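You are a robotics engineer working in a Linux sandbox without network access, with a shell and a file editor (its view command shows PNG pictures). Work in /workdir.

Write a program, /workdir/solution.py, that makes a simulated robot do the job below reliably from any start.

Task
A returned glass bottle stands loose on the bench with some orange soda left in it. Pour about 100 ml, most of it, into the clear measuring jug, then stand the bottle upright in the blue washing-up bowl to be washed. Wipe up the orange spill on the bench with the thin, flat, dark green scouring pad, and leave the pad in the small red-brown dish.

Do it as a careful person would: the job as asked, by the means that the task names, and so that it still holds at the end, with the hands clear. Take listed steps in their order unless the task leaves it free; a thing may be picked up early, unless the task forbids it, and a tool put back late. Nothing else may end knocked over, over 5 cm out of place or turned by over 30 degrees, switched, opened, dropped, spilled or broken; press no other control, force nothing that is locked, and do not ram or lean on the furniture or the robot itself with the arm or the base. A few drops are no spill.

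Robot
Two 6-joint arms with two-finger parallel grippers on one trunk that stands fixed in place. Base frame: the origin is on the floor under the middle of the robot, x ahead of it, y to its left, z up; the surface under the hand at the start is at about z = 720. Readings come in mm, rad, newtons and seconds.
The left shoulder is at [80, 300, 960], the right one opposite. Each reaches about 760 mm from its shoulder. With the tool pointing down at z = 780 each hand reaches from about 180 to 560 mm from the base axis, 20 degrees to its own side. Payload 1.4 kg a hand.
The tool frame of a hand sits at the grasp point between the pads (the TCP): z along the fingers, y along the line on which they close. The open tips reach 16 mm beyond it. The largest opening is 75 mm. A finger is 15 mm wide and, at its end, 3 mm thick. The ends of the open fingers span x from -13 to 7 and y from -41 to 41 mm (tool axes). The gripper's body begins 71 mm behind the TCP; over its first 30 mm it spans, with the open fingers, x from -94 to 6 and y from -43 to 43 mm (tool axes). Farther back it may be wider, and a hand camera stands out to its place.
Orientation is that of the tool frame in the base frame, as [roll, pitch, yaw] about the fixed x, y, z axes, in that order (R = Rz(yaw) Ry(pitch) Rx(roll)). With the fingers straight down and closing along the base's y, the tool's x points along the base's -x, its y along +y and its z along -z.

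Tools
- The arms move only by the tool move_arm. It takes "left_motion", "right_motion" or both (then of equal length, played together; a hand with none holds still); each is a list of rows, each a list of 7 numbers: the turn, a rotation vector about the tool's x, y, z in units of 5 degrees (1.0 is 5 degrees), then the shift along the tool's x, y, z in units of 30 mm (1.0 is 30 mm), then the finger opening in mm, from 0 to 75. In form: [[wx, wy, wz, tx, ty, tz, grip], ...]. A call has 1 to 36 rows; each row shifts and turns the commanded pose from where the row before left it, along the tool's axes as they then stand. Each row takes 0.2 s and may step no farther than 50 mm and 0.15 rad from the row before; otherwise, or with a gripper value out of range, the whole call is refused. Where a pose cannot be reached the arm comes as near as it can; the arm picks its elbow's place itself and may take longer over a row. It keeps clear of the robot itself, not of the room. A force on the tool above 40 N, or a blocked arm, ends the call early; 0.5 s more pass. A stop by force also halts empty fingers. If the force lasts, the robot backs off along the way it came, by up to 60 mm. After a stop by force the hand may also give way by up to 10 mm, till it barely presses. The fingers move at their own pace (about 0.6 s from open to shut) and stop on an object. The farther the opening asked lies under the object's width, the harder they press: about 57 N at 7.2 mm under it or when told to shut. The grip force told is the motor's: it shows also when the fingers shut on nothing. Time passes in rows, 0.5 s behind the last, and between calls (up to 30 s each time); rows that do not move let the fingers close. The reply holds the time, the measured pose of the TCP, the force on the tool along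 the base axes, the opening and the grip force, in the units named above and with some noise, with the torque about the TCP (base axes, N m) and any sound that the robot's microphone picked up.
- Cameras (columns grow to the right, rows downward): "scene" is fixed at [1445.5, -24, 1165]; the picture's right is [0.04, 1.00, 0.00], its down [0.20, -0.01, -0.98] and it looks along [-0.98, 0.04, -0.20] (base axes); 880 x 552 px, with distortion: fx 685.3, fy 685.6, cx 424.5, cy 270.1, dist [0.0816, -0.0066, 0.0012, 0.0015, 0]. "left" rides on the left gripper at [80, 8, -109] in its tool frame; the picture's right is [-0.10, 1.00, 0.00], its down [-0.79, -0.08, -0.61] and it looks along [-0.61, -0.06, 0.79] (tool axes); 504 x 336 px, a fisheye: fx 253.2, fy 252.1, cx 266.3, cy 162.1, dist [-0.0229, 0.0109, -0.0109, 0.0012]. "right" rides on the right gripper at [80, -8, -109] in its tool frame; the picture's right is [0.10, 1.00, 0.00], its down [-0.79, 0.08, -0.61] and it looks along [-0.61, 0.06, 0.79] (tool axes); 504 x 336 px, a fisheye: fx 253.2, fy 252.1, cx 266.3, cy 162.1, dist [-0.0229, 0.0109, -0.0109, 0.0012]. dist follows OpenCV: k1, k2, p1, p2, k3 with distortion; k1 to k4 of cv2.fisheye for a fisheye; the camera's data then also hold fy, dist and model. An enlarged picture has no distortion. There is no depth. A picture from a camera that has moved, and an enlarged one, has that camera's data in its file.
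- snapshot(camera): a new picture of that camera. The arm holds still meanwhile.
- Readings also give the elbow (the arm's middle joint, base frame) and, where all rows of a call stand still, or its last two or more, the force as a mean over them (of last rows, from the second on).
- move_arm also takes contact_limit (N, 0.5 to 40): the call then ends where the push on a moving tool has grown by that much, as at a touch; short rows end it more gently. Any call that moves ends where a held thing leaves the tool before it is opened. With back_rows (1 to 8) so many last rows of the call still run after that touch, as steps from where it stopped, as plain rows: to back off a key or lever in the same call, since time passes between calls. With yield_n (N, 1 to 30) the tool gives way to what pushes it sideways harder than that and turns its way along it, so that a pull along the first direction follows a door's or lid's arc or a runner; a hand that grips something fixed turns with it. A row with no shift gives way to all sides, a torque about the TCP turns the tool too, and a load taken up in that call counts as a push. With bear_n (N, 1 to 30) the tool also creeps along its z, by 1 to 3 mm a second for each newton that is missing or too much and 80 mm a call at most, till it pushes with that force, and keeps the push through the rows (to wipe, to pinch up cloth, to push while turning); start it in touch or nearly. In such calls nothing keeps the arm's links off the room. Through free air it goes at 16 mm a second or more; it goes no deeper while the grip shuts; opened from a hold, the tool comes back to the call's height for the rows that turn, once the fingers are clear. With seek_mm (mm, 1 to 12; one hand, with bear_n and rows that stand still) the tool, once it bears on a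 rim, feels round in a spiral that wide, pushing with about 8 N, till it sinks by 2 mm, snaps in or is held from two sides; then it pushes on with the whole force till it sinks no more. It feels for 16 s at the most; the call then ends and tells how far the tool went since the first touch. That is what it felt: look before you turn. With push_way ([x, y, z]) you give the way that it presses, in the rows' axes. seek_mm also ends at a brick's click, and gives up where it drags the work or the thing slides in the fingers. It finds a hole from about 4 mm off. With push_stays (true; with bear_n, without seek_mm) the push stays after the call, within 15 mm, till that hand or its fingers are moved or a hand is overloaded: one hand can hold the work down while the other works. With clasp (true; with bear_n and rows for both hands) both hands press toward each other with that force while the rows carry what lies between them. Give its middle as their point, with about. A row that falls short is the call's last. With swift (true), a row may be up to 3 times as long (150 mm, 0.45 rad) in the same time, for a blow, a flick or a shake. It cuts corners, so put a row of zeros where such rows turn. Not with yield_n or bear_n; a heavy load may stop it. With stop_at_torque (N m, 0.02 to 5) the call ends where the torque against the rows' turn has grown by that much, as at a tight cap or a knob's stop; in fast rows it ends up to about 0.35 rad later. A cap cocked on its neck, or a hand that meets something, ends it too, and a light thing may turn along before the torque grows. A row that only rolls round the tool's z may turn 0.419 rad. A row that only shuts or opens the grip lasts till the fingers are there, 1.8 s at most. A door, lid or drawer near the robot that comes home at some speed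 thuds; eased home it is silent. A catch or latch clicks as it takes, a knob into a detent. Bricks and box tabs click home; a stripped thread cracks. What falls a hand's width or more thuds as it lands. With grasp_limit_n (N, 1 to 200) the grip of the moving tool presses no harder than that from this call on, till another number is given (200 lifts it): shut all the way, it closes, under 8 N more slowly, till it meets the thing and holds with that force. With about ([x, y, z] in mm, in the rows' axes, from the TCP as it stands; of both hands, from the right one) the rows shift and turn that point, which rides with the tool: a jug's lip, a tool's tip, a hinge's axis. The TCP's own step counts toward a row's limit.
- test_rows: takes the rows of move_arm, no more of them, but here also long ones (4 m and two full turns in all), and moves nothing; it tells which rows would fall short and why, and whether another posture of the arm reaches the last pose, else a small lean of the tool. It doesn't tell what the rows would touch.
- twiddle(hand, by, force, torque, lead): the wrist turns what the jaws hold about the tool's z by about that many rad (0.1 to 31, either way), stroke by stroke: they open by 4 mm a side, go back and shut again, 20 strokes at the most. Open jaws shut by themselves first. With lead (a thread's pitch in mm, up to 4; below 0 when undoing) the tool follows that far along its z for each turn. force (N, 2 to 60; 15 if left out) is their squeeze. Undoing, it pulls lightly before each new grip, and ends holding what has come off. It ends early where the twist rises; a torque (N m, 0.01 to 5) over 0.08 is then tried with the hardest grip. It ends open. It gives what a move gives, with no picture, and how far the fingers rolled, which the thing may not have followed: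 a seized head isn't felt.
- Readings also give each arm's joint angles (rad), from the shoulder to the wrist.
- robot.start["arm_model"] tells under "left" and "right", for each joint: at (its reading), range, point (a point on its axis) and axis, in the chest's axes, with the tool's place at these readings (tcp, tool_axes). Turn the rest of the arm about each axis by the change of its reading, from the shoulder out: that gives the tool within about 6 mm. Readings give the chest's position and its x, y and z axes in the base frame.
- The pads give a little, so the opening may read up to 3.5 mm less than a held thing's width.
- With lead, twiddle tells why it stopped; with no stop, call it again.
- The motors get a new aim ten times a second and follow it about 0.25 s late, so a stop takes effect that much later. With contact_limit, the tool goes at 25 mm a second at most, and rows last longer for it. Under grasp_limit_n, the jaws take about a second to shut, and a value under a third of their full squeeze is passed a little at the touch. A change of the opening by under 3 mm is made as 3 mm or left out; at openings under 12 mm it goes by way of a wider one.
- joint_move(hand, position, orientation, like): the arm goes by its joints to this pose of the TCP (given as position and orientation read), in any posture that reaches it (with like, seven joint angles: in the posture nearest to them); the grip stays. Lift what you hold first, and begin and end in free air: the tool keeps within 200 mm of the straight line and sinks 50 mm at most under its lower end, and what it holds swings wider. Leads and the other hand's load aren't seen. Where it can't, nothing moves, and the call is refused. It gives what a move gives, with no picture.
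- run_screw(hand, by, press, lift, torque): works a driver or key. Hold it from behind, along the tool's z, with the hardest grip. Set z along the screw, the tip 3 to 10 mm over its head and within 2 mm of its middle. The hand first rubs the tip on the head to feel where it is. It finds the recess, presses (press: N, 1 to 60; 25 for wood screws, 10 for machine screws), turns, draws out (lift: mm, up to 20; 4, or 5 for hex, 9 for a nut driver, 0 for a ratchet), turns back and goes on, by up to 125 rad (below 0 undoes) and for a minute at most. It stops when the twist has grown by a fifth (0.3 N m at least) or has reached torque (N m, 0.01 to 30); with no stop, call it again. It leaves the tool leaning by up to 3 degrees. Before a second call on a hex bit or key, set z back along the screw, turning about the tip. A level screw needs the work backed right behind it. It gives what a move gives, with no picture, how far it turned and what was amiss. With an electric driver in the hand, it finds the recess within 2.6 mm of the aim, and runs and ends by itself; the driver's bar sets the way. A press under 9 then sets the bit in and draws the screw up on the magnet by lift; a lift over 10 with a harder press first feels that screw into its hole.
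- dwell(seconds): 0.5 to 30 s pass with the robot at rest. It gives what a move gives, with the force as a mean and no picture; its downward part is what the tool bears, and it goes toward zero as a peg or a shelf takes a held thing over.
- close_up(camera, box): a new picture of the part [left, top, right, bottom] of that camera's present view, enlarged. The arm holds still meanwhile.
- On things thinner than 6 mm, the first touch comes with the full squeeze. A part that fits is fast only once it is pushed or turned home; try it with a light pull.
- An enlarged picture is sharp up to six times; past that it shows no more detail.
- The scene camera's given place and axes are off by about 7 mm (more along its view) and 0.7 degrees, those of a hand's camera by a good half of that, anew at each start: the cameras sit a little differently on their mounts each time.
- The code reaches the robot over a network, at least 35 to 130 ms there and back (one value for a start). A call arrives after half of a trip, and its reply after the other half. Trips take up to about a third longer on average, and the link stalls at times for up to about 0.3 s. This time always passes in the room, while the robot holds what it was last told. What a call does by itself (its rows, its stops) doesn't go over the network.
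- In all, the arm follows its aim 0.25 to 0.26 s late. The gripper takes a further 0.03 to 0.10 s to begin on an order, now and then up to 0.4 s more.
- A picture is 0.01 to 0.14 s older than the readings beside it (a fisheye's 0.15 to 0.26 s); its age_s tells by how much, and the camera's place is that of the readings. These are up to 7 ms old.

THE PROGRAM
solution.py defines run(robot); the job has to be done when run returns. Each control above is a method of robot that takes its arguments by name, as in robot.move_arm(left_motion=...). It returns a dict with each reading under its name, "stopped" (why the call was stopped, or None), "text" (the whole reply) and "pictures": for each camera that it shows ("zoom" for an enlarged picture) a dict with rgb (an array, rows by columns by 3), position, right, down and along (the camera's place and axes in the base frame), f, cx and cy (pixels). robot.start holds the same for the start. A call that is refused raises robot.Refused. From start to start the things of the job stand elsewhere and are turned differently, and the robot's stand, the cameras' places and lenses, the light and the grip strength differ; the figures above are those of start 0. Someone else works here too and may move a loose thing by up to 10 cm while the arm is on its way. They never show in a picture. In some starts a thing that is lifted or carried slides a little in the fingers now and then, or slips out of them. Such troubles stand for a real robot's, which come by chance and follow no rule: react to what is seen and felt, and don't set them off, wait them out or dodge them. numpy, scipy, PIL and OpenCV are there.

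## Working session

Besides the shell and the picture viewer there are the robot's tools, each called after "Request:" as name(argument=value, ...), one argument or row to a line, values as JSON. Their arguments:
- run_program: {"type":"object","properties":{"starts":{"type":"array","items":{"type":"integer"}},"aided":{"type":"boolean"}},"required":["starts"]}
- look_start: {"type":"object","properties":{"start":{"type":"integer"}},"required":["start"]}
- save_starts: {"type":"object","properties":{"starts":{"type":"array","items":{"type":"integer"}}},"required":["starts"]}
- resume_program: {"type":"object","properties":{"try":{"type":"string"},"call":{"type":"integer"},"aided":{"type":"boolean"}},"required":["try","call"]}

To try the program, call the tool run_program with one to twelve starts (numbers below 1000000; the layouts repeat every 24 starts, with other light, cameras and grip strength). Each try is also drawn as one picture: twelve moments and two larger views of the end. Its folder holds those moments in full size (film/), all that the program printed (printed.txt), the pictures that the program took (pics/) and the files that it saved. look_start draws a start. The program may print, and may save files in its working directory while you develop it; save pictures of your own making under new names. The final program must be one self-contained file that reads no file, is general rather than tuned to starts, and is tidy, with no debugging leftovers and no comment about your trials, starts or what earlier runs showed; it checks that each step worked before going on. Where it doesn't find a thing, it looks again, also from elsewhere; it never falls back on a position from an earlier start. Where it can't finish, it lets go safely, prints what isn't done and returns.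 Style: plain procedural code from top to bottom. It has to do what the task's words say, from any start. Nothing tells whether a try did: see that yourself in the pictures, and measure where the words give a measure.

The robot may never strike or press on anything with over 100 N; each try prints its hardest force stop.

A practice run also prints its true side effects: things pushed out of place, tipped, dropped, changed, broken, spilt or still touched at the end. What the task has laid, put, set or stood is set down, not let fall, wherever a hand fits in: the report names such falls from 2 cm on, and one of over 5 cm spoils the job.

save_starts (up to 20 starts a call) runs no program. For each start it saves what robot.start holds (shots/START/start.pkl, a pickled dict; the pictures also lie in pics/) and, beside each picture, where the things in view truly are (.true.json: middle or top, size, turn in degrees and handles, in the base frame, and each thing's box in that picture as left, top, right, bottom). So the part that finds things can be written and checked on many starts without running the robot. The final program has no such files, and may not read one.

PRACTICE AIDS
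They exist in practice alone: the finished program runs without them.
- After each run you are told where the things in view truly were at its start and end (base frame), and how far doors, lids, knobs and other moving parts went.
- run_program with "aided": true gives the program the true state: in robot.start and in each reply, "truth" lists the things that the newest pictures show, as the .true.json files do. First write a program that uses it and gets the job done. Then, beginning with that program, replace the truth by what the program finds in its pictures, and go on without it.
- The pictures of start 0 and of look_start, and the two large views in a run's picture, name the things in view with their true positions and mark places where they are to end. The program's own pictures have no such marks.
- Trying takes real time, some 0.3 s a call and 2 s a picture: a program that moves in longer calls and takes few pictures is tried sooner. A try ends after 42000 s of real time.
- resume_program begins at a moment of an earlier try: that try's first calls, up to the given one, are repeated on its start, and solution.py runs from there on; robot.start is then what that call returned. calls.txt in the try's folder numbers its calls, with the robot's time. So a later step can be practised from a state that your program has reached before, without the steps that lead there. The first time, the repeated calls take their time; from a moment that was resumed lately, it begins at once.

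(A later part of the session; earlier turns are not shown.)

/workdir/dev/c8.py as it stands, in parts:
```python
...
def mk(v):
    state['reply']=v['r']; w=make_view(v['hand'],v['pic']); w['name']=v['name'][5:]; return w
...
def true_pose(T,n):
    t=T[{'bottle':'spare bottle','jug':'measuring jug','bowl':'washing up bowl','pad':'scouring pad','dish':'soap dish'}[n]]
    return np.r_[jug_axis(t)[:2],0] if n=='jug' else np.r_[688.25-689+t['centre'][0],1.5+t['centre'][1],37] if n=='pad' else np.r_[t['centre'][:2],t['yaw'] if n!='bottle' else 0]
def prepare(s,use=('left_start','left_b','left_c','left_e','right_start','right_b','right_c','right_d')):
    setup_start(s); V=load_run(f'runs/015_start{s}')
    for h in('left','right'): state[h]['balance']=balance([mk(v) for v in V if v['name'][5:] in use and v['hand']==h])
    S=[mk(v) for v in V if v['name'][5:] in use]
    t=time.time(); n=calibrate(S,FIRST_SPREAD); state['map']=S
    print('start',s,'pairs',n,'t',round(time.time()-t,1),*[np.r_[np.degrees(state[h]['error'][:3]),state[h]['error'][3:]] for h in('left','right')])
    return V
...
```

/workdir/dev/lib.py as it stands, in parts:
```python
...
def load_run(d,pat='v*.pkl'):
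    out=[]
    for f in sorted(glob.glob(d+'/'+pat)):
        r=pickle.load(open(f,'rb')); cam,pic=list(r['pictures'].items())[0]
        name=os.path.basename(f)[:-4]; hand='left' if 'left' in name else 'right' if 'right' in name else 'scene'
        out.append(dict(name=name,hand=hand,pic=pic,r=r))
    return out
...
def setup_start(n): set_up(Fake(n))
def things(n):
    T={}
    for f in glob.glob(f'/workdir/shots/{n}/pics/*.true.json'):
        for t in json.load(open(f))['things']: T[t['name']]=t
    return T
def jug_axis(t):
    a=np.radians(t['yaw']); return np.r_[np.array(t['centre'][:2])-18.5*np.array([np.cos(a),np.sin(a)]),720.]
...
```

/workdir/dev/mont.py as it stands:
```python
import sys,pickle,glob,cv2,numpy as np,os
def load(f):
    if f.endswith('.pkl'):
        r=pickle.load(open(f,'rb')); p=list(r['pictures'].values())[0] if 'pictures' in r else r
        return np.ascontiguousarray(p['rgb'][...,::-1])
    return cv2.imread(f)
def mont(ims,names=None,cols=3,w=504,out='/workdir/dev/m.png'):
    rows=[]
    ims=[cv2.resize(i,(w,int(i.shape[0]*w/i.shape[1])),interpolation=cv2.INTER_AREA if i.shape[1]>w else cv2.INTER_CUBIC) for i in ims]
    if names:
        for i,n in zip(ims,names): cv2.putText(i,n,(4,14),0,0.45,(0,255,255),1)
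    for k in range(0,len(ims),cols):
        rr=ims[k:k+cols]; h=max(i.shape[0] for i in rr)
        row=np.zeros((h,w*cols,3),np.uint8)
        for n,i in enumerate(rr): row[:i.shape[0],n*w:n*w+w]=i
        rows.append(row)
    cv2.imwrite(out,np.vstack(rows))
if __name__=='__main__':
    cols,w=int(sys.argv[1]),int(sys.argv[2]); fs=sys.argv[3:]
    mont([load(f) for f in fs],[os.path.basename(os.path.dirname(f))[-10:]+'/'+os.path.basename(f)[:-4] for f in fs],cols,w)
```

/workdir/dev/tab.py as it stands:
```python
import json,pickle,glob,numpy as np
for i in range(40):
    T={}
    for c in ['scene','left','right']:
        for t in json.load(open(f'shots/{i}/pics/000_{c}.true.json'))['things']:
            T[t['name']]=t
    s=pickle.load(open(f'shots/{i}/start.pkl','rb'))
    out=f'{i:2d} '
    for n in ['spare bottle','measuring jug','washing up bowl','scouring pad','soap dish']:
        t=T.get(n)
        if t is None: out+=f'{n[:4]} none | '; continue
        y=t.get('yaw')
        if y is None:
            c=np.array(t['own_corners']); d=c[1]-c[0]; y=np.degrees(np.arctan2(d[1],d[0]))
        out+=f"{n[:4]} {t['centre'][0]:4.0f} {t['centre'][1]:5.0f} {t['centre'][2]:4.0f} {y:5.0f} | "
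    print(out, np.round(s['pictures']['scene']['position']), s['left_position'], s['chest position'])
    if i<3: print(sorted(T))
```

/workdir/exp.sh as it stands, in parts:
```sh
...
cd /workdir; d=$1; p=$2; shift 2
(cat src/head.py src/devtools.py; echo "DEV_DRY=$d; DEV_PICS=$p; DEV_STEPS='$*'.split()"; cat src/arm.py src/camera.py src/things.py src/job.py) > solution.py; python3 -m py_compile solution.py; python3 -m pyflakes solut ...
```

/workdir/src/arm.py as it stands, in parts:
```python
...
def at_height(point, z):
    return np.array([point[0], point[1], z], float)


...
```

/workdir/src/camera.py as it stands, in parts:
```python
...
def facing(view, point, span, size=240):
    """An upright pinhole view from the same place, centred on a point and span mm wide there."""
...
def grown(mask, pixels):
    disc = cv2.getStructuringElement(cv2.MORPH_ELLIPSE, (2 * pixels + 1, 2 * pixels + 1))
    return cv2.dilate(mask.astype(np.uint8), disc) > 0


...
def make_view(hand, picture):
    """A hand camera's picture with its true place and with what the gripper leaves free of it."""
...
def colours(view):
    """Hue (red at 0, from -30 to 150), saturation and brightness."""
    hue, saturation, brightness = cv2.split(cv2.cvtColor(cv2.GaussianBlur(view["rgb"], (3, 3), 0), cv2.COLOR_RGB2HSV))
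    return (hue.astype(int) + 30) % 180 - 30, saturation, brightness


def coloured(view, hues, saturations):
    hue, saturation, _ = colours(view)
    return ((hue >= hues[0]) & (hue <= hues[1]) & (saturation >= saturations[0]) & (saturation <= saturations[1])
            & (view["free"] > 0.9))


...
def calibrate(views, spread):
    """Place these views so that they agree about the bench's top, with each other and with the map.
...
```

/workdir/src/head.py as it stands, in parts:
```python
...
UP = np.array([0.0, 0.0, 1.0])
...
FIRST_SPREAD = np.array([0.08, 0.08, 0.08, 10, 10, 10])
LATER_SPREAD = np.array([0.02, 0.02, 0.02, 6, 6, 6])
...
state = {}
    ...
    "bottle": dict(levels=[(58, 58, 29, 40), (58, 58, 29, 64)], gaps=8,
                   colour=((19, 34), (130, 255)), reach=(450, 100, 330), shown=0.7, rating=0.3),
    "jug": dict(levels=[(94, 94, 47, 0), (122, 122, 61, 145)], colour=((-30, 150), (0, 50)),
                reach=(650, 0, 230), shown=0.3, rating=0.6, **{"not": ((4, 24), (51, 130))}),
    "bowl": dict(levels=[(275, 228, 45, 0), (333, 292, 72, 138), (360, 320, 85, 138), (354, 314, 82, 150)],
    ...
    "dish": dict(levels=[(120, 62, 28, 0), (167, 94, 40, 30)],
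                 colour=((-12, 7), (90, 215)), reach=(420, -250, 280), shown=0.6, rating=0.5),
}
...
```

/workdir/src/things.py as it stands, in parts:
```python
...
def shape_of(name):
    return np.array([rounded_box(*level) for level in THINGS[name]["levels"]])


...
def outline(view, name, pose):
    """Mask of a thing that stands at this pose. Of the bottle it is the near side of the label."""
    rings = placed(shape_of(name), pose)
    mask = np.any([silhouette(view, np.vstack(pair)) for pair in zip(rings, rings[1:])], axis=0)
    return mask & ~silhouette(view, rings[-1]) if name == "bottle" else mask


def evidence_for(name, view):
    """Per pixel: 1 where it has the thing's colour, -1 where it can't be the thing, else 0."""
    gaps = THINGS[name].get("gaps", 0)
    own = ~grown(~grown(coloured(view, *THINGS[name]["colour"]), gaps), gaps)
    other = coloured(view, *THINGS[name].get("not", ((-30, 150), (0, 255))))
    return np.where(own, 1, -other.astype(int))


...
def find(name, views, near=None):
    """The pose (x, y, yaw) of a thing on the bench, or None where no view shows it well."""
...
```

View /workdir/dev/m.png

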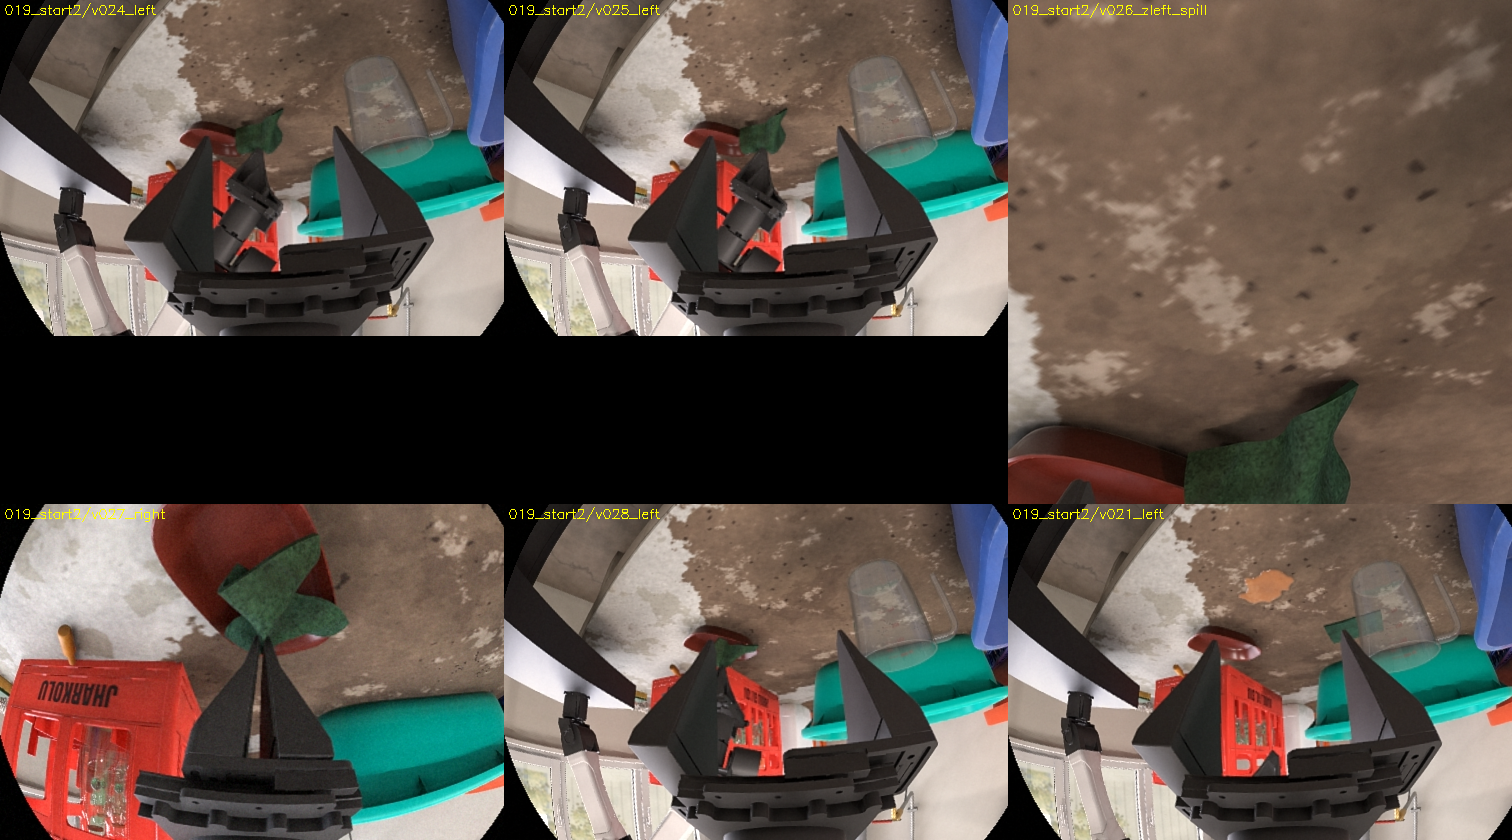

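```bash
cd /workdir; grep -n "seal" runs/019_start1/solution.py; python3 dev/tab.py; ls runs/019_start1 | tr '\n' ' '; grep -n "left the tool" -B6 -A3 runs/019_start1/dev.txt | cut -c1-260; grep -n "left the tool" -B6 -A3 runs/017_start2/dev.txt | cut -c1-260
```

```text
912:    seal = facing(look("left"), at_height(state["places"]["bottle"], BENCH + BOWL_FLOOR + SEAL_HEIGHT), 50)
913:    dlog("   seal", coloured(seal, (5, 20), (120, 255)).mean()); dev_bottle("end")  # DEV
914:    require(coloured(seal, (5, 20), (120, 255)).mean() > 0.03, "the bottle doesn't stand upright in the bowl")
 0 spar  519   163  834   -36 | meas  675   -39  792   -45 | wash  771   205  795   -45 | scou  654  -210  723  -143 | soap  460  -299  735   141 |  [1446.  -24. 1165.] [397.6, 303.0, 885.7] [0.0, 0.0, 959.9]
['clean bottle', 'clean bottle crate', 'marble opener', 'measuring jug', 'scouring pad', 'soap dish', 'spare bottle', 'washing up bowl']
 1 spar  474   231  834   -23 | meas  710    67  792   -45 | wash  806   311  795   -45 | scou  689  -104  723  -143 | soap  409  -170  735    61 |  [1403.  267. 1332.] [305.7, 298.8, 884.5] [-0.1, -0.0, 959.9]
['clean bottle', 'clean bottle crate', 'marble opener', 'measuring jug', 'scouring pad', 'soap dish', 'spare bottle', 'washing up bowl']
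 2 spar  494   117  834  -132 | meas  676   -73  792    43 | wash  806   170  795   -45 | scou  689  -245  723  -143 | soap  408  -301  735   146 |  [1126.  654. 1312.] [397.3, 300.4, 884.8] [-0.0, -0.2, 959.9]
['clean bottle', 'clean bottle crate', 'marble opener', 'measuring jug', 'scouring pad', 'soap dish', 'spare bottle', 'washing up bowl']
 3 spar  401    91  834    43 | meas  591   -40  792   148 | wash  771   205  795   -45 | scou  654  -210  723  -143 | soap  470  -327  735    93 |  [1764.  353. 1380.] [397.6, 297.8, 885.2] [0.1, 0.1, 960.0]
 4 spar  544   131  834    78 | meas  617   -28  792    41 | wash  771   205  795   -45 | scou  654  -210  723  -143 | soap  404  -296  735    38 |  [1440.   43. 1152.] [397.0, 299.4, 884.7] [-0.1, -0.1, 960.0]
 5 spar  438   140  834    35 | meas  615   -25  792   133 | wash  771   205  795   -45 | scou  654  -210  723  -143 | soap  337  -232  735    -7 |  [1350.  -98. 1324.] [397.6, 299.6, 885.2] [0.1, 0.0, 959.8]
 6 spar  542    50  834  -151 | meas  675   -39  792   -45 | wash  771   205  795   -45 | scou  654  -210  723  -143 | soap  432  -340  735    -2 |  [1462.  -24. 1275.] [397.5, 299.5, 884.9] [-0.0, 0.0, 960.2]
 7 spar  481   165  834    82 | meas  662     3  792   135 | wash  806   240  795   -45 | scou  689  -175  723  -143 | soap  460  -249  735  -168 |  [1446.  127. 1294.] [398.0, 297.1, 885.1] [-0.0, 0.0, 959.9]
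 8 spar  474   156  834  -161 | meas  710    -3  792   -45 | wash  806   240  795   -45 | scou  689  -175  723  -143 | soap  471  -253  735   104 |  [1427.  196. 1335.] [397.6, 299.8, 885.3] [0.0, -0.1, 960.1]
 9 spar  552   125  834  -159 | meas  627   -19  792  -136 | wash  771   205  795   -45 | scou  654  -210  723  -143 | soap  443  -346  735    -3 |  [1405.  228. 1372.] [397.8, 300.1, 884.3] [-0.0, -0.0, 960.1]
10 spar  513   159  834  -176 | meas  710    -3  792   -45 | wash  806   240  795   -45 | scou  689  -175  723  -143 | soap  542  -290  735  -119 |  [1803.  136. 1452.] [394.0, 297.4, 890.3] [-0.0, -0.0, 960.1]
11 spar  575   128  834   149 | meas  673    -8  792  -135 | wash  806   240  795   -45 | scou  689  -175  723  -143 | soap  509  -320  735    58 |  [1498.   69. 1269.] [397.2, 299.6, 884.9] [0.0, 0.1, 960.1]
12 spar  477   124  834    48 | meas  620   -31  792  -116 | wash  771   205  795   -45 | scou  654  -210  723  -143 | soap  358  -291  735   -53 |  [1405.  106. 1244.] [397.6, 301.5, 884.8] [0.1, -0.1, 960.0]
13 spar  503   153  834  -135 | meas  628   -23  792   134 | wash  771   205  795   -45 | scou  654  -210  723  -143 | soap  426  -297  735   134 |  [1390.  -83. 1266.] [398.2, 302.9, 885.2] [-0.1, -0.1, 960.0]
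14 spar  572   119  834   150 | meas  665   -11  792  -129 | wash  806   240  795   -45 | scou  689  -175  723  -143 | soap  445  -231  735   158 |  [1443.  -15. 1239.] [397.8, 300.0, 886.0] [-0.0, -0.1, 959.9]
15 spar  536    51  834    57 | meas  675   -39  792   -45 | wash  771   205  795   -45 | scou  654  -210  723  -143 | soap  318  -239  735   -63 |  [ 235. 1267. 1229.] [397.9, 302.5, 884.9] [-0.1, -0.0, 960.1]
16 spar  557   100  834    10 | meas  627   -40  792    46 | wash  771   205  795   -45 | scou  654  -210  723  -143 | soap  442  -310  735   129 |  [1425.  -32. 1250.] [394.3, 302.8, 887.1] [-0.1, 0.0, 959.9]
17 spar  462    29  834   106 | meas  675   -39  792   -45 | wash  771   205  795   -45 | scou  654  -210  723  -143 | soap  430  -362  735   -65 |  [1485.   -8. 1183.] [396.8, 300.7, 886.0] [0.2, -0.1, 960.3]
18 spar  518    73  834   -25 | meas  710    -3  792   -45 | wash  806   240  795   -45 | scou  689  -175  723  -143 | soap  395  -210  735   -55 |  [1761.   32. 1406.] [397.2, 298.5, 885.6] [0.1, -0.0, 960.1]
19 spar  538   190  834  -144 | meas  710    67  792   -45 | wash  806   311  795   -45 | scou  689  -104  723  -143 | soap  415  -177  735   145 |  [1470.  244. 1220.] [396.7, 302.7, 884.5] [-0.2, -0.2, 960.1]
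20 spar  525   128  834   117 | meas  710   -74  792   -45 | wash  806   170  795   -45 | scou  689  -245  723  -143 | soap  408  -302  735   111 |  [1412.  -35. 1324.] [396.0, 298.1, 885.1] [-0.1, 0.0, 959.9]
21 spar  424   119  834    91 | meas  710    -3  792   -45 | wash  806   240  795   -45 | scou  689  -175  723  -143 | soap  426  -258  735   109 |  [1425.  132. 1310.] [397.4, 297.5, 886.1] [-0.1, 0.1, 959.9]
22 spar  474    26  834   143 | meas  618   -31  792   139 | wash  771   205  795   -45 | scou  654  -210  723  -143 | soap  490  -269  735   135 |  [1414.   -2. 1272.] [398.2, 301.4, 885.5] [-0.1, 0.1, 960.0]
23 spar  563   -18  834   -52 | meas  710   -74  792   -45 | wash  806   170  795   -45 | scou  689  -245  723  -143 | soap  356  -267  735   138 |  [1393. -170. 1273.] [397.7, 300.6, 884.6] [-0.2, 0.1, 960.0]
24 spar  519   163  834   -36 | meas  675   -39  792   -45 | wash  771   205  795   -45 | scou  654  -210  723  -143 | soap  460  -299  735   141 |  [1407.  205. 1262.] [397.7, 300.3, 885.9] [0.1, -0.1, 960.0]
25 spar  474   231  834   -23 | meas  710    67  792   -45 | wash  806   311  795   -45 | scou  689  -104  723  -143 | soap  409  -170  735    61 |  [1781.  274. 1310.] [305.2, 302.1, 885.5] [-0.1, 0.0, 959.9]
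26 spar  494   117  834  -132 | meas  676   -73  792    43 | wash  806   170  795   -45 | scou  689  -245  723  -143 | soap  408  -301  735   146 |  [1007.  728. 1352.] [397.5, 299.8, 885.0] [0.0, -0.1, 960.0]
27 spar  401    91  834    43 | meas  591   -40  792   148 | wash  771   205  795   -45 | scou  654  -210  723  -143 | soap  470  -327  735    93 |  [1463.  -81. 1271.] [397.4, 299.5, 885.2] [-0.1, 0.0, 960.0]
28 spar  544   131  834    78 | meas  617   -28  792    41 | wash  771   205  795   -45 | scou  654  -210  723  -143 | soap  404  -296  735    38 |  [1432.   80. 1183.] [396.9, 303.1, 884.9] [-0.1, -0.0, 959.9]
29 spar  438   140  834    35 | meas  615   -25  792   133 | wash  771   205  795   -45 | scou  654  -210  723  -143 | soap  337  -232  735    -7 |  [1398.  -73. 1182.] [397.8, 302.9, 885.0] [-0.0, 0.1, 960.0]
30 spar  542    50  834  -151 | meas  675   -39  792   -45 | wash  771   205  795   -45 | scou  654  -210  723  -143 | soap  432  -340  735    -2 |  [ 137. 1692. 1246.] [397.7, 297.5, 884.4] [0.1, 0.3, 960.2]
31 spar  481   165  834    82 | meas  662     3  792   135 | wash  806   240  795   -45 | scou  689  -175  723  -143 | soap  460  -249  735  -168 |  [1184.  694. 1335.] [397.9, 297.0, 885.3] [-0.0, -0.1, 960.1]
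32 spar  474   156  834  -161 | meas  710    -3  792   -45 | wash  806   240  795   -45 | scou  689  -175  723  -143 | soap  471  -253  735   104 |  [1792.  129. 1371.] [397.7, 297.4, 884.8] [-0.1, 0.0, 960.0]
33 spar  552   125  834  -159 | meas  627   -19  792  -136 | wash  771   205  795   -45 | scou  654  -210  723  -143 | soap  443  -346  735    -3 |  [1437.  -72. 1347.] [398.2, 303.4, 885.3] [-0.1, -0.0, 960.0]
34 spar  513   159  834  -176 | meas  710    -3  792   -45 | wash  806   240  795   -45 | scou  689  -175  723  -143 | soap  542  -290  735  -119 |  [1474.   70. 1338.] [394.3, 299.1, 890.2] [0.0, -0.0, 959.9]
35 spar  575   128  834   149 | meas  673    -8  792  -135 | wash  806   240  795   -45 | scou  689  -175  723  -143 | soap  509  -320  735    58 |  [1474.  -16. 1333.] [397.5, 297.5, 884.9] [0.0, -0.1, 959.9]
36 spar  477   124  834    48 | meas  620   -31  792  -116 | wash  771   205  795   -45 | scou  654  -210  723  -143 | soap  358  -291  735   -53 |  [1367.  232. 1296.] [398.2, 303.2, 885.4] [-0.2, 0.0, 960.0]
37 spar  503   153  834  -135 | meas  628   -23  792   134 | wash  771   205  795   -45 | scou  654  -210  723  -143 | soap  426  -297  735   134 |  [ -72. -672. 1135.] [398.4, 302.3, 885.4] [0.1, 0.1, 959.9]
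38 spar  572   119  834   150 | meas  665   -11  792  -129 | wash  806   240  795   -45 | scou  689  -175  723  -143 | soap  445  -231  735   158 |  [1405.  -18. 1344.] [397.6, 298.0, 885.3] [-0.2, -0.1, 960.0]
39 spar  536    51  834    57 | meas  675   -39  792   -45 | wash  771   205  795   -45 | scou  654  -210  723  -143 | soap  318  -239  735   -63 |  [1437.   93. 1120.] [397.9, 300.0, 884.2] [-0.0, -0.2, 960.0]
calls.txt dev.txt film film.png pics printed.txt solution.py v001_left.pkl v002_left.pkl v003_left.pkl v004_left.pkl v005_right.pkl v006_right.pkl v007_right.pkl v008_right.pkl v009_left.pkl v010_left.pkl v011_left.pkl v012_left.pkl v013_right.pkl v014_right.pkl v015_left.pkl v016_zscene_ready.pkl v017_left.pkl v018_left.pkl v019_left.pkl v020_right.pkl v021_right.pkl v022_left.pkl v023_left.pkl v024_left.pkl v025_left.pkl v026_left.pkl v027_left.pkl v028_left.pkl v029_left.pkl v030_left.pkl v031_left.pkl v032_left.pkl v033_left.pkl v034_left.pkl v035_left.pkl v036_left.pkl v037_left.pkl v038_left.pkl v039_left.pkl v040_left.pkl v041_left.pkl 34-   find bottle [476.85 235.13   0.  ] 0.97 true [474. 231.] -23.0
35-t=26.6 l p=404 245 855 err=-3 -1 -2 / -0.5 0.7 -0.0 j4=0.017 q3=2.69 F=2 -1 -0 w=75.2  [474.0, 231.0, 834.0] tilt 0 yaw -23.0  
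36-t=27.5 l p=406 245 856 err=-1 -2 -1 / -0.5 0.0 -0.0 j4=0.012 q3=2.69 F=2 -0 0 w=75.2  [474.0, 231.0, 834.0] tilt 0 yaw -23.0  
37-t=29.5 l p=470 234 813 err=-6 -1 1 / -0.3 0.2 0.0 j4=0.014 q3=2.62 F=-3 0 4 w=75.2  [474.0, 231.0, 834.0] tilt 0 yaw -23.0  
38-t=30.5 l p=479 235 813 err=2 0 1 / -0.3 -0.3 -0.0 j4=0.008 q3=2.59 F=-4 0 3 w=75.2  [474.0, 231.0, 834.0] tilt 0 yaw -23.0  
39-t=32.1 l p=479 234 813 err=2 -1 1 / -0.2 -0.3 -0.6 j4=0.005 q3=2.59 F=-2 -2 2 w=58.0  [474.0, 235.0, 834.0] tilt 0 yaw -23.0  
40:t=35.5 l p=501 231 911 err=24 -4 39 / -1.4 -9.1 -0.3 j4=-0.007 q3=2.54 F=-0 0 0 w=32.8 ['stopped in row 10 (left hand): the held thing left the tool; the commanded pose is now the measured one'] [472.0, 237.0, 834.0] tilt 0 yaw -21.0  
41:TROUBLE pour_soda the left arm stopped: stopped in row 10 (left hand): the held thing left the tool; the commanded pose is now the measured one
42-t=37.3 l p=501 231 911 err=0 -0 0 / 0.0 0.0 0.0 j4=-0.001 q3=2.54 F=-0 0 0 w=75.2  [472.0, 236.0, 834.0] tilt 0 yaw -21.0  
43-t=39.5 l p=432 243 986 err=-1 1 -4 / 0.1 0.3 -0.1 j4=-0.007 q3=2.64 F=0 1 -3 w=75.2  [472.0, 236.0, 834.0] tilt 0 yaw -21.0  
44-t=40.9 r p=430 -202 965 err=-0 -2 -5 / -0.5 0.8 -0.4 j4=0.002 q3=1.39 F=-0 -1 -0 w=75.2  [472.0, 236.0, 834.0] tilt 0 yaw -21.0  
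32-   look left 8 [ 0.5   0.32 -1.82] [-2.27 -1.31 -0.63]
33-   find bottle [498.17 114.49   0.  ] 0.78 true [494. 117.] -132.0
34-t=26.6 l p=434 144 857 err=1 1 -0 / 0.3 -0.1 0.5 j4=-0.008 q3=2.50 F=1 -0 0 w=75.0  [494.0, 117.0, 834.0] tilt 0 yaw -132.0  
35-t=28.7 l p=494 117 810 err=-5 2 -2 / 0.6 0.8 0.6 j4=0.012 q3=2.38 F=-3 1 4 w=75.0  [494.0, 117.0, 834.0] tilt 0 yaw -132.0  
36-t=29.7 l p=499 114 812 err=1 -1 0 / -0.2 -0.2 -0.1 j4=0.006 q3=2.37 F=-4 1 4 w=75.0  [494.0, 117.0, 834.0] tilt 0 yaw -132.0  
37-t=31.3 l p=499 113 813 err=1 -2 1 / -0.2 -0.4 -0.3 j4=0.001 q3=2.37 F=-2 -0 1 w=55.6  [494.0, 118.0, 834.0] tilt 0 yaw -132.0  
38:t=33.8 l p=517 106 907 err=19 -9 35 / -3.2 -7.6 -0.2 j4=0.006 q3=2.33 F=3 -1 -1 w=34.0 ['stopped in row 10 (left hand): the held thing left the tool; the commanded pose is now the measured one'] [490.0, 120.0, 834.0] tilt 1 yaw -132.0  
```

```bash
cd /workdir; sed -i 's/s\/(\\.\[0-9\])\[0-9\]\/\\1\/g/s\/(\\.[0-9][0-9])[0-9]+\/\\1\/g/' brief.sh; cat brief.sh; grep -n "seal" runs/019_start*/dev.txt; python3 dev/mont.py 3 504 runs/019_start1/v022_left.pkl runs/019_start2/v020_left.pkl runs/019_start2/v019_right.pkl runs/019_start2/v009_left.pkl runs/019_start2/v016_left.pkl runs/019_start2/v017_left.pkl
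```

```text
#!/bin/bash
# brief.sh dir [from-pattern] : log without plain moves and looks
awk -v p="${2:-=====}" 'f||$0~p{f=1;print}' $1/dev.txt | grep -vE "pic v|^t=.*[^]] *\[?[0-9. ,-]*\]? tilt [0-9]+ yaw [-0-9.]+ *$|^   look" | grep -vE "^t=" | sed -E 's/ +/ /g; s/\.0\b//g; s/foot.top//; s/(\.[0-9][0-9])[0-9]+/\1/g' | cut -c1-${3:-130}
runs/019_start1/dev.txt:136:   seal 0.02734375
runs/019_start2/dev.txt:117:   seal 0.05873263888888889
```

View /workdir/dev/m.png

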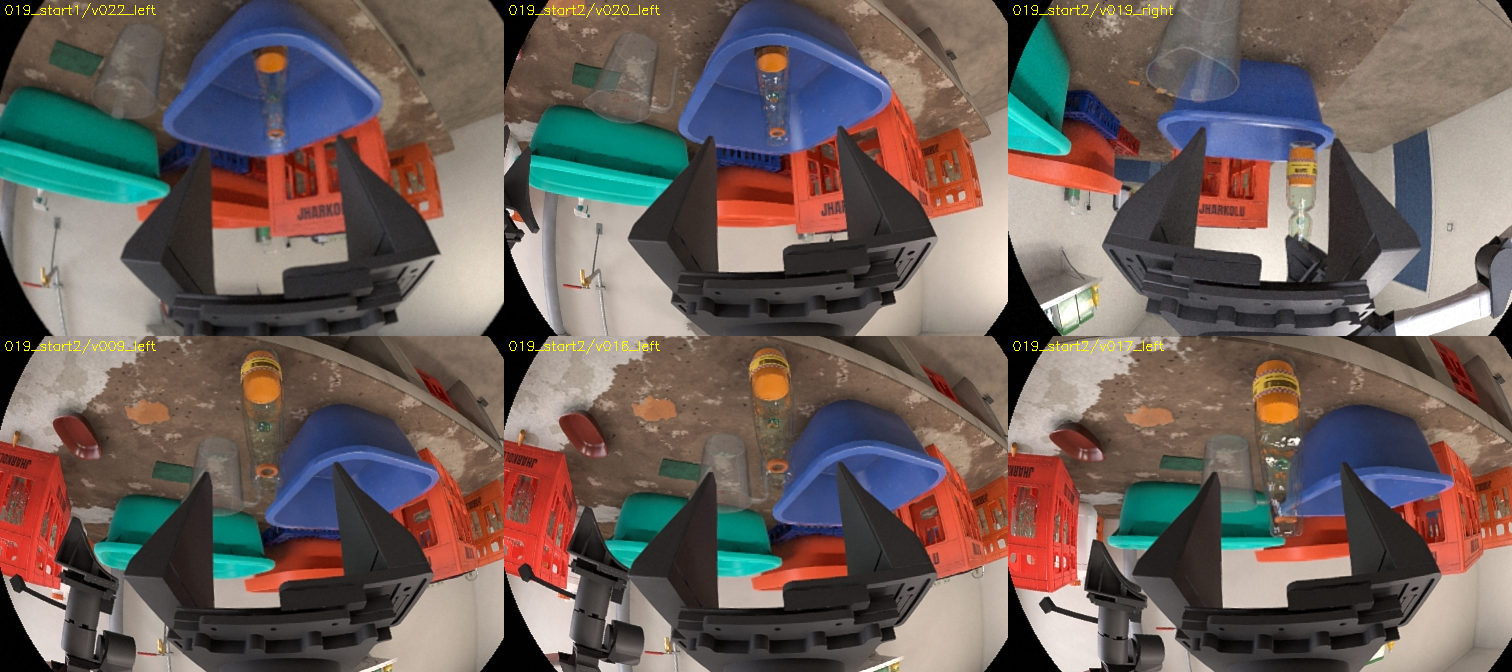

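```bash
cd /workdir; cat dev/c17.py; cat dev/c8.py | head -50
```

```text
exec(open('/workdir/dev/c8.py').read().split("if __name__")[0])
ims=[];names=[]
name=sys.argv[1]
for s in map(int,sys.argv[3:]):
    V=prepare(s); T=things(s); tp=true_pose(T,name)
    for v in V:
        if v['name'][5:] not in sys.argv[2].split(','): continue
        w=mk(v); calibrate([w],LATER_SPREAD); p=find(name,[w])
        shape=shape_of(name); mid=shape[[0,-1],0,2].mean(); radius=np.linalg.norm(shape-mid*UP,axis=2).max()
        near=facing(w,at_height(tp,720+mid),3.6*radius); ev=evidence_for(name,near)
        im=near['rgb'][...,::-1].copy(); e=np.dstack([(ev+1)*127]*3).astype(np.uint8)
        for pose,c in((tp,(0,255,0)),(p,(0,0,255))):
            if pose is None: continue
            cs,_=cv2.findContours(outline(near,name,pose).astype(np.uint8),0,1); cv2.drawContours(e,cs,-1,c,1)
        ims+=[im,e]; names+=[f"{s} {w['name']}",'' if p is None else str(p-tp)]
mont(ims,names,6,260)
exec(open('/workdir/dev/lib.py').read()); exec(open('/workdir/src/things.py').read())
import time
def mk(v):
    state['reply']=v['r']; w=make_view(v['hand'],v['pic']); w['name']=v['name'][5:]; return w
def balance(views):
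    px=np.vstack([v['rgb'][coloured(v,(4,24),(40,140))] for v in views]).astype(float)
    c=np.median(px,0); g=BENCH_COLOUR/c; return g/g.max()
def true_pose(T,n):
    t=T[{'bottle':'spare bottle','jug':'measuring jug','bowl':'washing up bowl','pad':'scouring pad','dish':'soap dish'}[n]]
    return np.r_[jug_axis(t)[:2],0] if n=='jug' else np.r_[688.25-689+t['centre'][0],1.5+t['centre'][1],37] if n=='pad' else np.r_[t['centre'][:2],t['yaw'] if n!='bottle' else 0]
def prepare(s,use=('left_start','left_b','left_c','left_e','right_start','right_b','right_c','right_d')):
    setup_start(s); V=load_run(f'runs/015_start{s}')
    for h in('left','right'): state[h]['balance']=balance([mk(v) for v in V if v['name'][5:] in use and v['hand']==h])
    S=[mk(v) for v in V if v['name'][5:] in use]
    t=time.time(); n=calibrate(S,FIRST_SPREAD); state['map']=S
    print('start',s,'pairs',n,'t',round(time.time()-t,1),*[np.r_[np.degrees(state[h]['error'][:3]),state[h]['error'][3:]] for h in('left','right')])
    return V
if __name__=='__main__':
  for s in map(int,sys.argv[1:]):
    V=prepare(s); T=things(s)
    for v in V:
        w=mk(v); n=calibrate([w],LATER_SPREAD); out=[]
        for name in THINGS:
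            state['ratings']=[]; p=find(name,[w])
            if p is not None:
                e=p-true_pose(T,name); e[2]=(e[2]+90)%180-90
                out.append(f"{name} {e[0]:.0f},{e[1]:.0f}"+(f",{e[2]:.0f}d" if name in('pad','dish','bowl') else '')+f" r{max(r[2] for r in state['ratings']):.2f}")
        print(f"  {w['name']:11s} {n}",' | '.join(out))
```

```bash
cd /workdir; cat > dev/ev.py <<'EOF'
# ev.py name run:n,n,n ... : evidence and fits on the pictures of pipeline runs
exec(open('/workdir/dev/lib.py').read()); exec(open('/workdir/src/things.py').read())
TRUE={'bottle':'spare bottle','jug':'measuring jug','bowl':'washing up bowl','pad':'scouring pad','dish':'soap dish'}
_maps={}
def open_run(d):
    d=glob.glob('/workdir/runs/'+d+'*')[0] if not os.path.isdir(d) else d
    s=int(d.split('start')[1]); setup_start(s%24); V=load_run(d)
    late=V[8]['r']
    for h in('left','right'): state[h]['balance']=late['balance'][h]
    S=[]
    for v in V[:8]:
        state['reply']=v['r']; S.append(make_view(v['hand'],v['pic']))
    calibrate(S,FIRST_SPREAD); state['map']=S
    return {int(v['name'][1:4]):v for v in V},s
def view_of(v,load=None):
    state['reply']=v['r']; h=v['hand']; state[h]['error']=v['r']['errors'][h]; state[h]['load']=load
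    w=make_view(h,v['pic'])
    if v['pic'].get('model')=='fisheye': calibrate([w],LATER_SPREAD)
    return w
def true_of(v,name,s):
    t=[t for t in v['r'].get('truth',[]) if t['name']==TRUE[name]]
    t=t[0] if t else things(s%24)[TRUE[name]]
    return np.r_[jug_axis(t)[:2],0] if name=='jug' else np.r_[t['centre'][:2],37 if name=='pad' else 0 if name=='bottle' else t['yaw']]
if __name__=='__main__':
    name=sys.argv[1]; ims=[];names=[]
    for a in sys.argv[2:]:
        d,ns=a.split(':'); V,s=open_run(d)
        for n in map(int,ns.split(',')):
            w=view_of(V[n]); tp=true_of(V[n],name,s); state['ratings']=[]; p=find(name,[w],tp)
            r=max([x[2] for x in state['ratings']]+[0])
            shape=shape_of(name); mid=shape[[0,-1],0,2].mean(); radius=np.linalg.norm(shape-mid*UP,axis=2).max()
            near=facing(w,at_height(tp,720+mid),3.6*radius); ev=evidence_for(name,near)
            im=near['rgb'][...,::-1].copy(); e=np.dstack([(ev+1)*127]*3).astype(np.uint8)
            for pose,c in((tp,(0,255,0)),(p,(0,0,255))):
                if pose is None: continue
                cs,_=cv2.findContours(outline(near,name,pose).astype(np.uint8),0,1); cv2.drawContours(e,cs,-1,c,1)
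            ims+=[im,e]; names+=[f"{d} {n} r{r:.2f}",'' if p is None else str(p-tp)]; print(names[-2:])
    mont(ims,names,6,240)
EOF
python3 dev/ev.py bottle 019_start2:9,10,16,17 019_start1:9,10,18,19 018:9
```

```text
['019_start2 9 r0.34', '[ 3.  -2.2  0. ]']
['019_start2 10 r0.79', '[ 4.  -2.4  0. ]']
['019_start2 16 r0.39', '[ 3.1 -2.5  0. ]']
['019_start2 17 r0.73', '[ 4.4 -2.8  0. ]']
['019_start1 9 r0.76', '[2.4 4.1 0. ]']
['019_start1 10 r0.97', '[2.9 4.1 0. ]']
['019_start1 18 r0.79', '[2.2 4.2 0. ]']
['019_start1 19 r0.88', '[3.1 4.8 0. ]']Traceback (most recent call last):
  File "/workdir/dev/ev.py", line 27, in <module>
    d,ns=a.split(':'); V,s=open_run(d)
                           ~~~~~~~~^^^
  File "/workdir/dev/ev.py", line 12, in open_run
    state['reply']=v['r']; S.append(make_view(v['hand'],v['pic']))
                                    ~~~~~~~~~^^^^^^^^^^^^^^^^^^^^
  File "<string>", line 83, in make_view
  File "<string>", line 99, in read_pose
KeyError: 'scene_orientation'
```

View /workdir/dev/m.png

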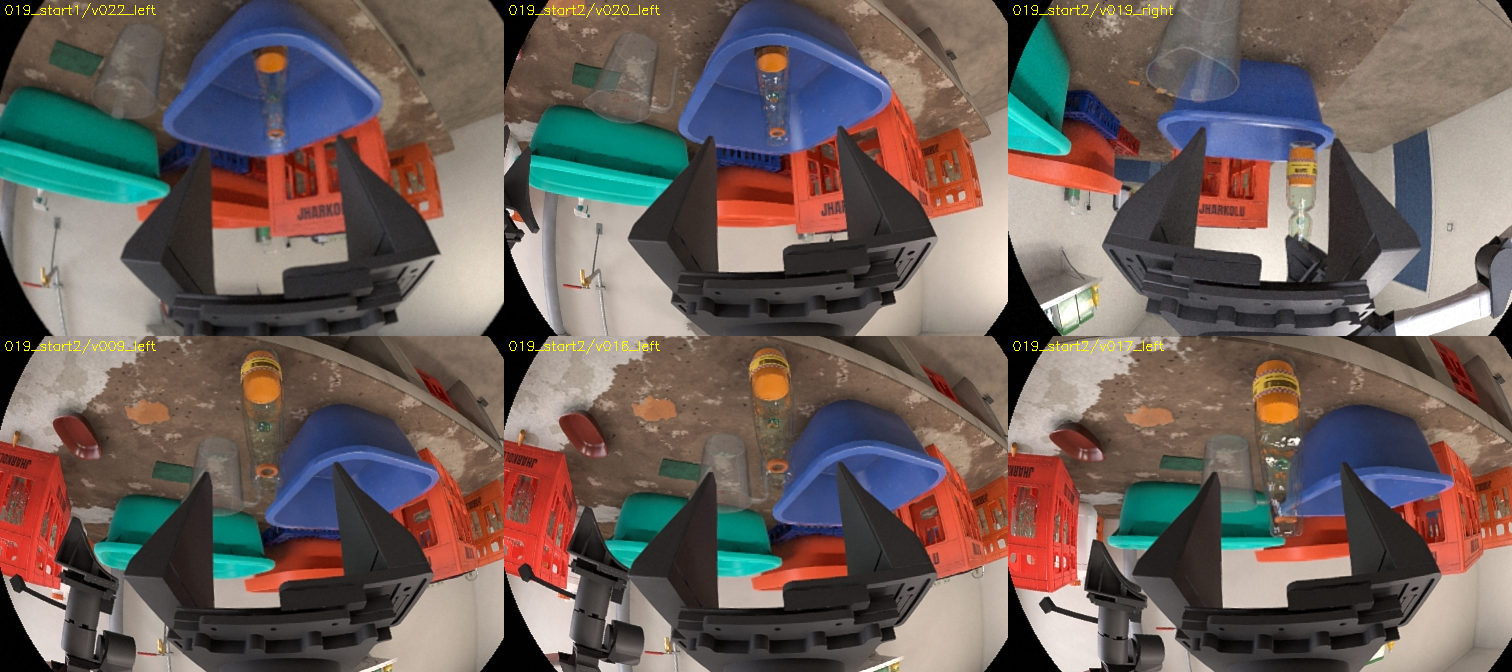

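```bash
cd /workdir; python3 dev/ev.py bottle 019_start2:9,10,16,17 019_start1:9,10 >/dev/null
```

```text
(no output)
```

View /workdir/dev/m.png

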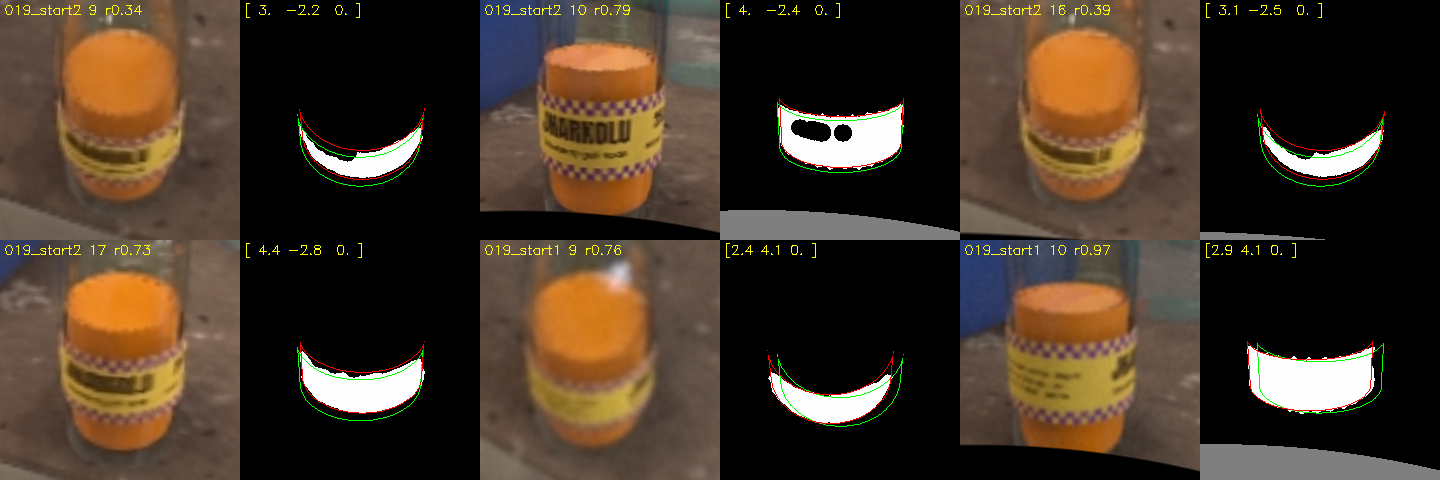

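```bash
cd /workdir; python3 - <<'EOF'
import re
def sub(f,a,b,n=1):
    s=open(f).read(); assert s.count(a)>=1,(f,a); open(f,'w').write(s.replace(a,b) if n==0 else s.replace(a,b,n))
sub('src/head.py','reach=(450, 100, 330), shown=0.7, rating=0.3)','reach=(450, 100, 330), shown=0.7, rating=0.1)')
sub('src/head.py','''reach=(650, 0, 230), shown=0.3, rating=0.6, **{"not": ((4, 24), (51, 130))}),''','''foreign=((4, 24), (51, 130)), reach=(650, 0, 230), shown=0.3, rating=0.6),''')
sub('src/head.py','''colour=((-12, 7), (90, 215)), reach=(420, -250, 280), shown=0.6, rating=0.5),''','''colour=((-12, 7), (90, 215)), foreign=((-30, 35), (0, 255)),
                 reach=(420, -250, 280), shown=0.35, rating=0.5),''')
sub('src/things.py','.get("not", ','.get("foreign", ')
EOF
python3 dev/ev.py dish 019_start2:27,6,7,8,36,21
```

```text
['019_start2 27 r0.79', '[   0.2    0.  -181.3]']
['019_start2 6 r0.90', '[-0.6 -0.4 -1. ]']
['019_start2 7 r0.00', '']
['019_start2 8 r0.00', '']
['019_start2 36 r0.81', '[  -1.2    1.  -184. ]']
['019_start2 21 r0.58', '[   1.1   -4.6 -181.4]']
```

View /workdir/dev/m.png

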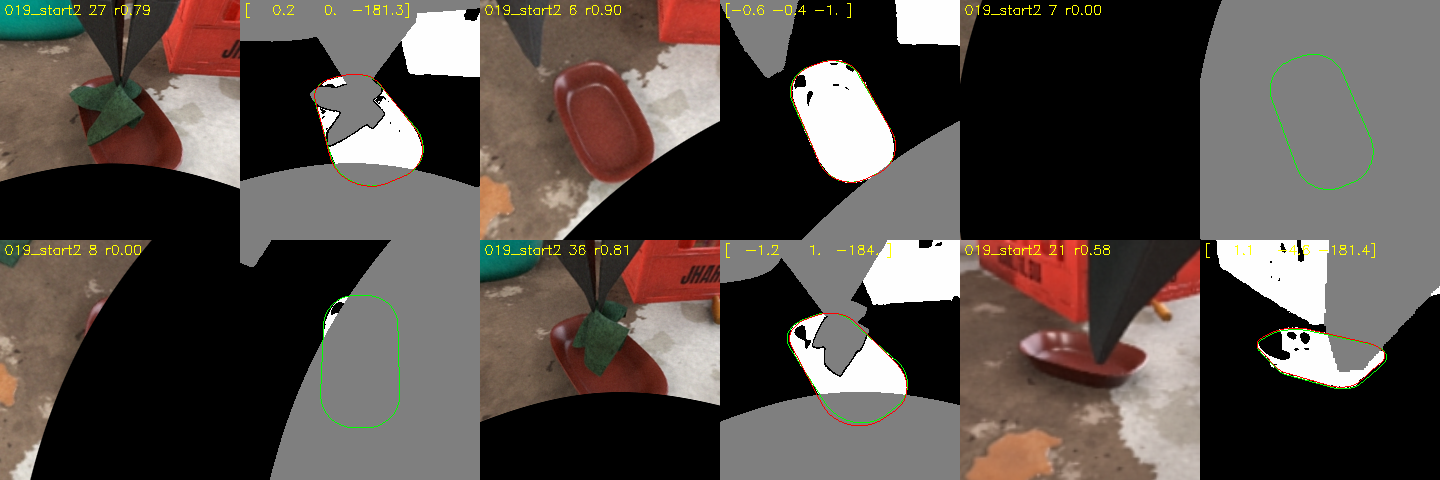

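```bash
cd /workdir; cat > dev/c20.py <<'EOF'
exec(open('/workdir/dev/c8.py').read().split("if __name__")[0])
for s in map(int,sys.argv[1:]):
    V=prepare(s); T=things(s); tp=true_pose(T,'dish')
    for v in V:
        w=mk(v)
        if v['hand']!='right': continue
        calibrate([w],LATER_SPREAD)
        H,S,B=colours(w); m=outline(w,'dish',tp)&(w['free']>0.9)
        red=coloured(w,(-12,7),(90,255)); cr=red&~grown(m,5); bench=coloured(w,(8,20),(40,100))
        if m.sum()<1500 or cr.sum()<1000: continue
        m=~grown(~m,2); q=lambda a:np.percentile(a,[5,50,95]).astype(int)
        print(w['name'],'dish',q(H[m]),q(S[m]),q(B[m]),'crate',q(H[cr]),q(S[cr]),q(B[cr]),'bench',np.median(B[bench]))
EOF
python3 dev/c20.py 0 1 3 8 14 23 | grep -v ^start
```

```text
right_start dish [2 4 5] [ 93 162 184] [ 90 108 129] crate [2 2 4] [164 195 208] [124 174 196] bench 119.0
right_a dish [2 4 5] [104 163 185] [ 85 104 121] crate [2 2 4] [162 196 216] [117 170 198] bench 114.0
right_i dish [1 4 5] [ 92 172 194] [ 73  91 111] crate [2 3 5] [156 197 211] [ 75 109 141] bench 97.0
right_start dish [-11   4   9] [ 42  92 192] [ 54 106 172] crate [1 2 6] [142 196 224] [ 84 145 206] bench 90.0
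right_a dish [-4  4  7] [ 49 142 191] [ 64 100 154] crate [2 2 4] [147 201 207] [122 194 226] bench 102.0
right_b dish [-5  3  7] [ 51 141 188] [ 59  95 134] crate [2 2 4] [145 203 210] [106 157 186] bench 99.0
right_i dish [1 4 5] [ 59 166 187] [ 69  92 117] crate [2 2 4] [162 198 206] [101 167 194] bench 97.0
right_start dish [ 1  4 12] [ 80 160 179] [ 81 104 131] crate [2 2 5] [136 192 206] [ 85 175 199] bench 110.0
right_a dish [ 2  4 11] [ 82 159 178] [ 94 113 138] crate [2 2 5] [144 193 209] [112 203 235] bench 120.0
right_g dish [ 3 12 13] [ 80  83 157] [ 79  95 106] crate [-2  4  6] [ 97 162 203] [ 52 124 196] bench 104.0
right_i dish [ 2  4 12] [ 81 166 182] [ 87 105 126] crate [3 3 6] [122 183 199] [ 78 115 169] bench 106.0
right_start dish [1 4 4] [101 159 184] [ 74  93 112] crate [2 2 5] [158 198 211] [ 96 166 181] bench 101.0
right_a dish [0 3 4] [ 98 161 183] [ 69  89 110] crate [2 2 5] [149 199 211] [ 92 153 179] bench 98.0
right_b dish [0 3 4] [ 92 159 182] [ 70  89 110] crate [2 2 5] [160 196 202] [101 168 188] bench 100.0
right_i dish [-1  4  5] [ 81 168 186] [ 74  94 126] crate [2 3 4] [161 191 205] [103 148 173] bench 100.0
right_start dish [0 4 5] [ 54 149 183] [ 75 102 151] crate [2 2 5] [155 198 210] [102 169 184] bench 100.0
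right_a dish [1 3 5] [ 69 158 185] [ 75  96 137] crate [2 2 5] [148 198 210] [ 98 159 191] bench 101.0
right_b dish [0 3 5] [ 56 153 183] [ 78 100 152] crate [2 2 6] [147 196 202] [ 95 166 195] bench 104.0
right_i dish [1 4 5] [ 98 167 190] [ 75  94 112] crate [2 2 5] [154 193 202] [106 158 173] bench 97.0
right_start dish [1 3 5] [ 78 147 189] [ 75  98 122] crate [2 3 4] [170 201 211] [ 87 141 159] bench 99.0
right_a dish [2 4 5] [ 94 157 191] [ 74  96 117] crate [2 3 5] [155 200 214] [ 78 145 167] bench 101.0
right_i dish [2 4 5] [ 78 171 191] [ 76  92 120] crate [2 3 4] [166 201 209] [ 96 139 163] bench 107.0
```

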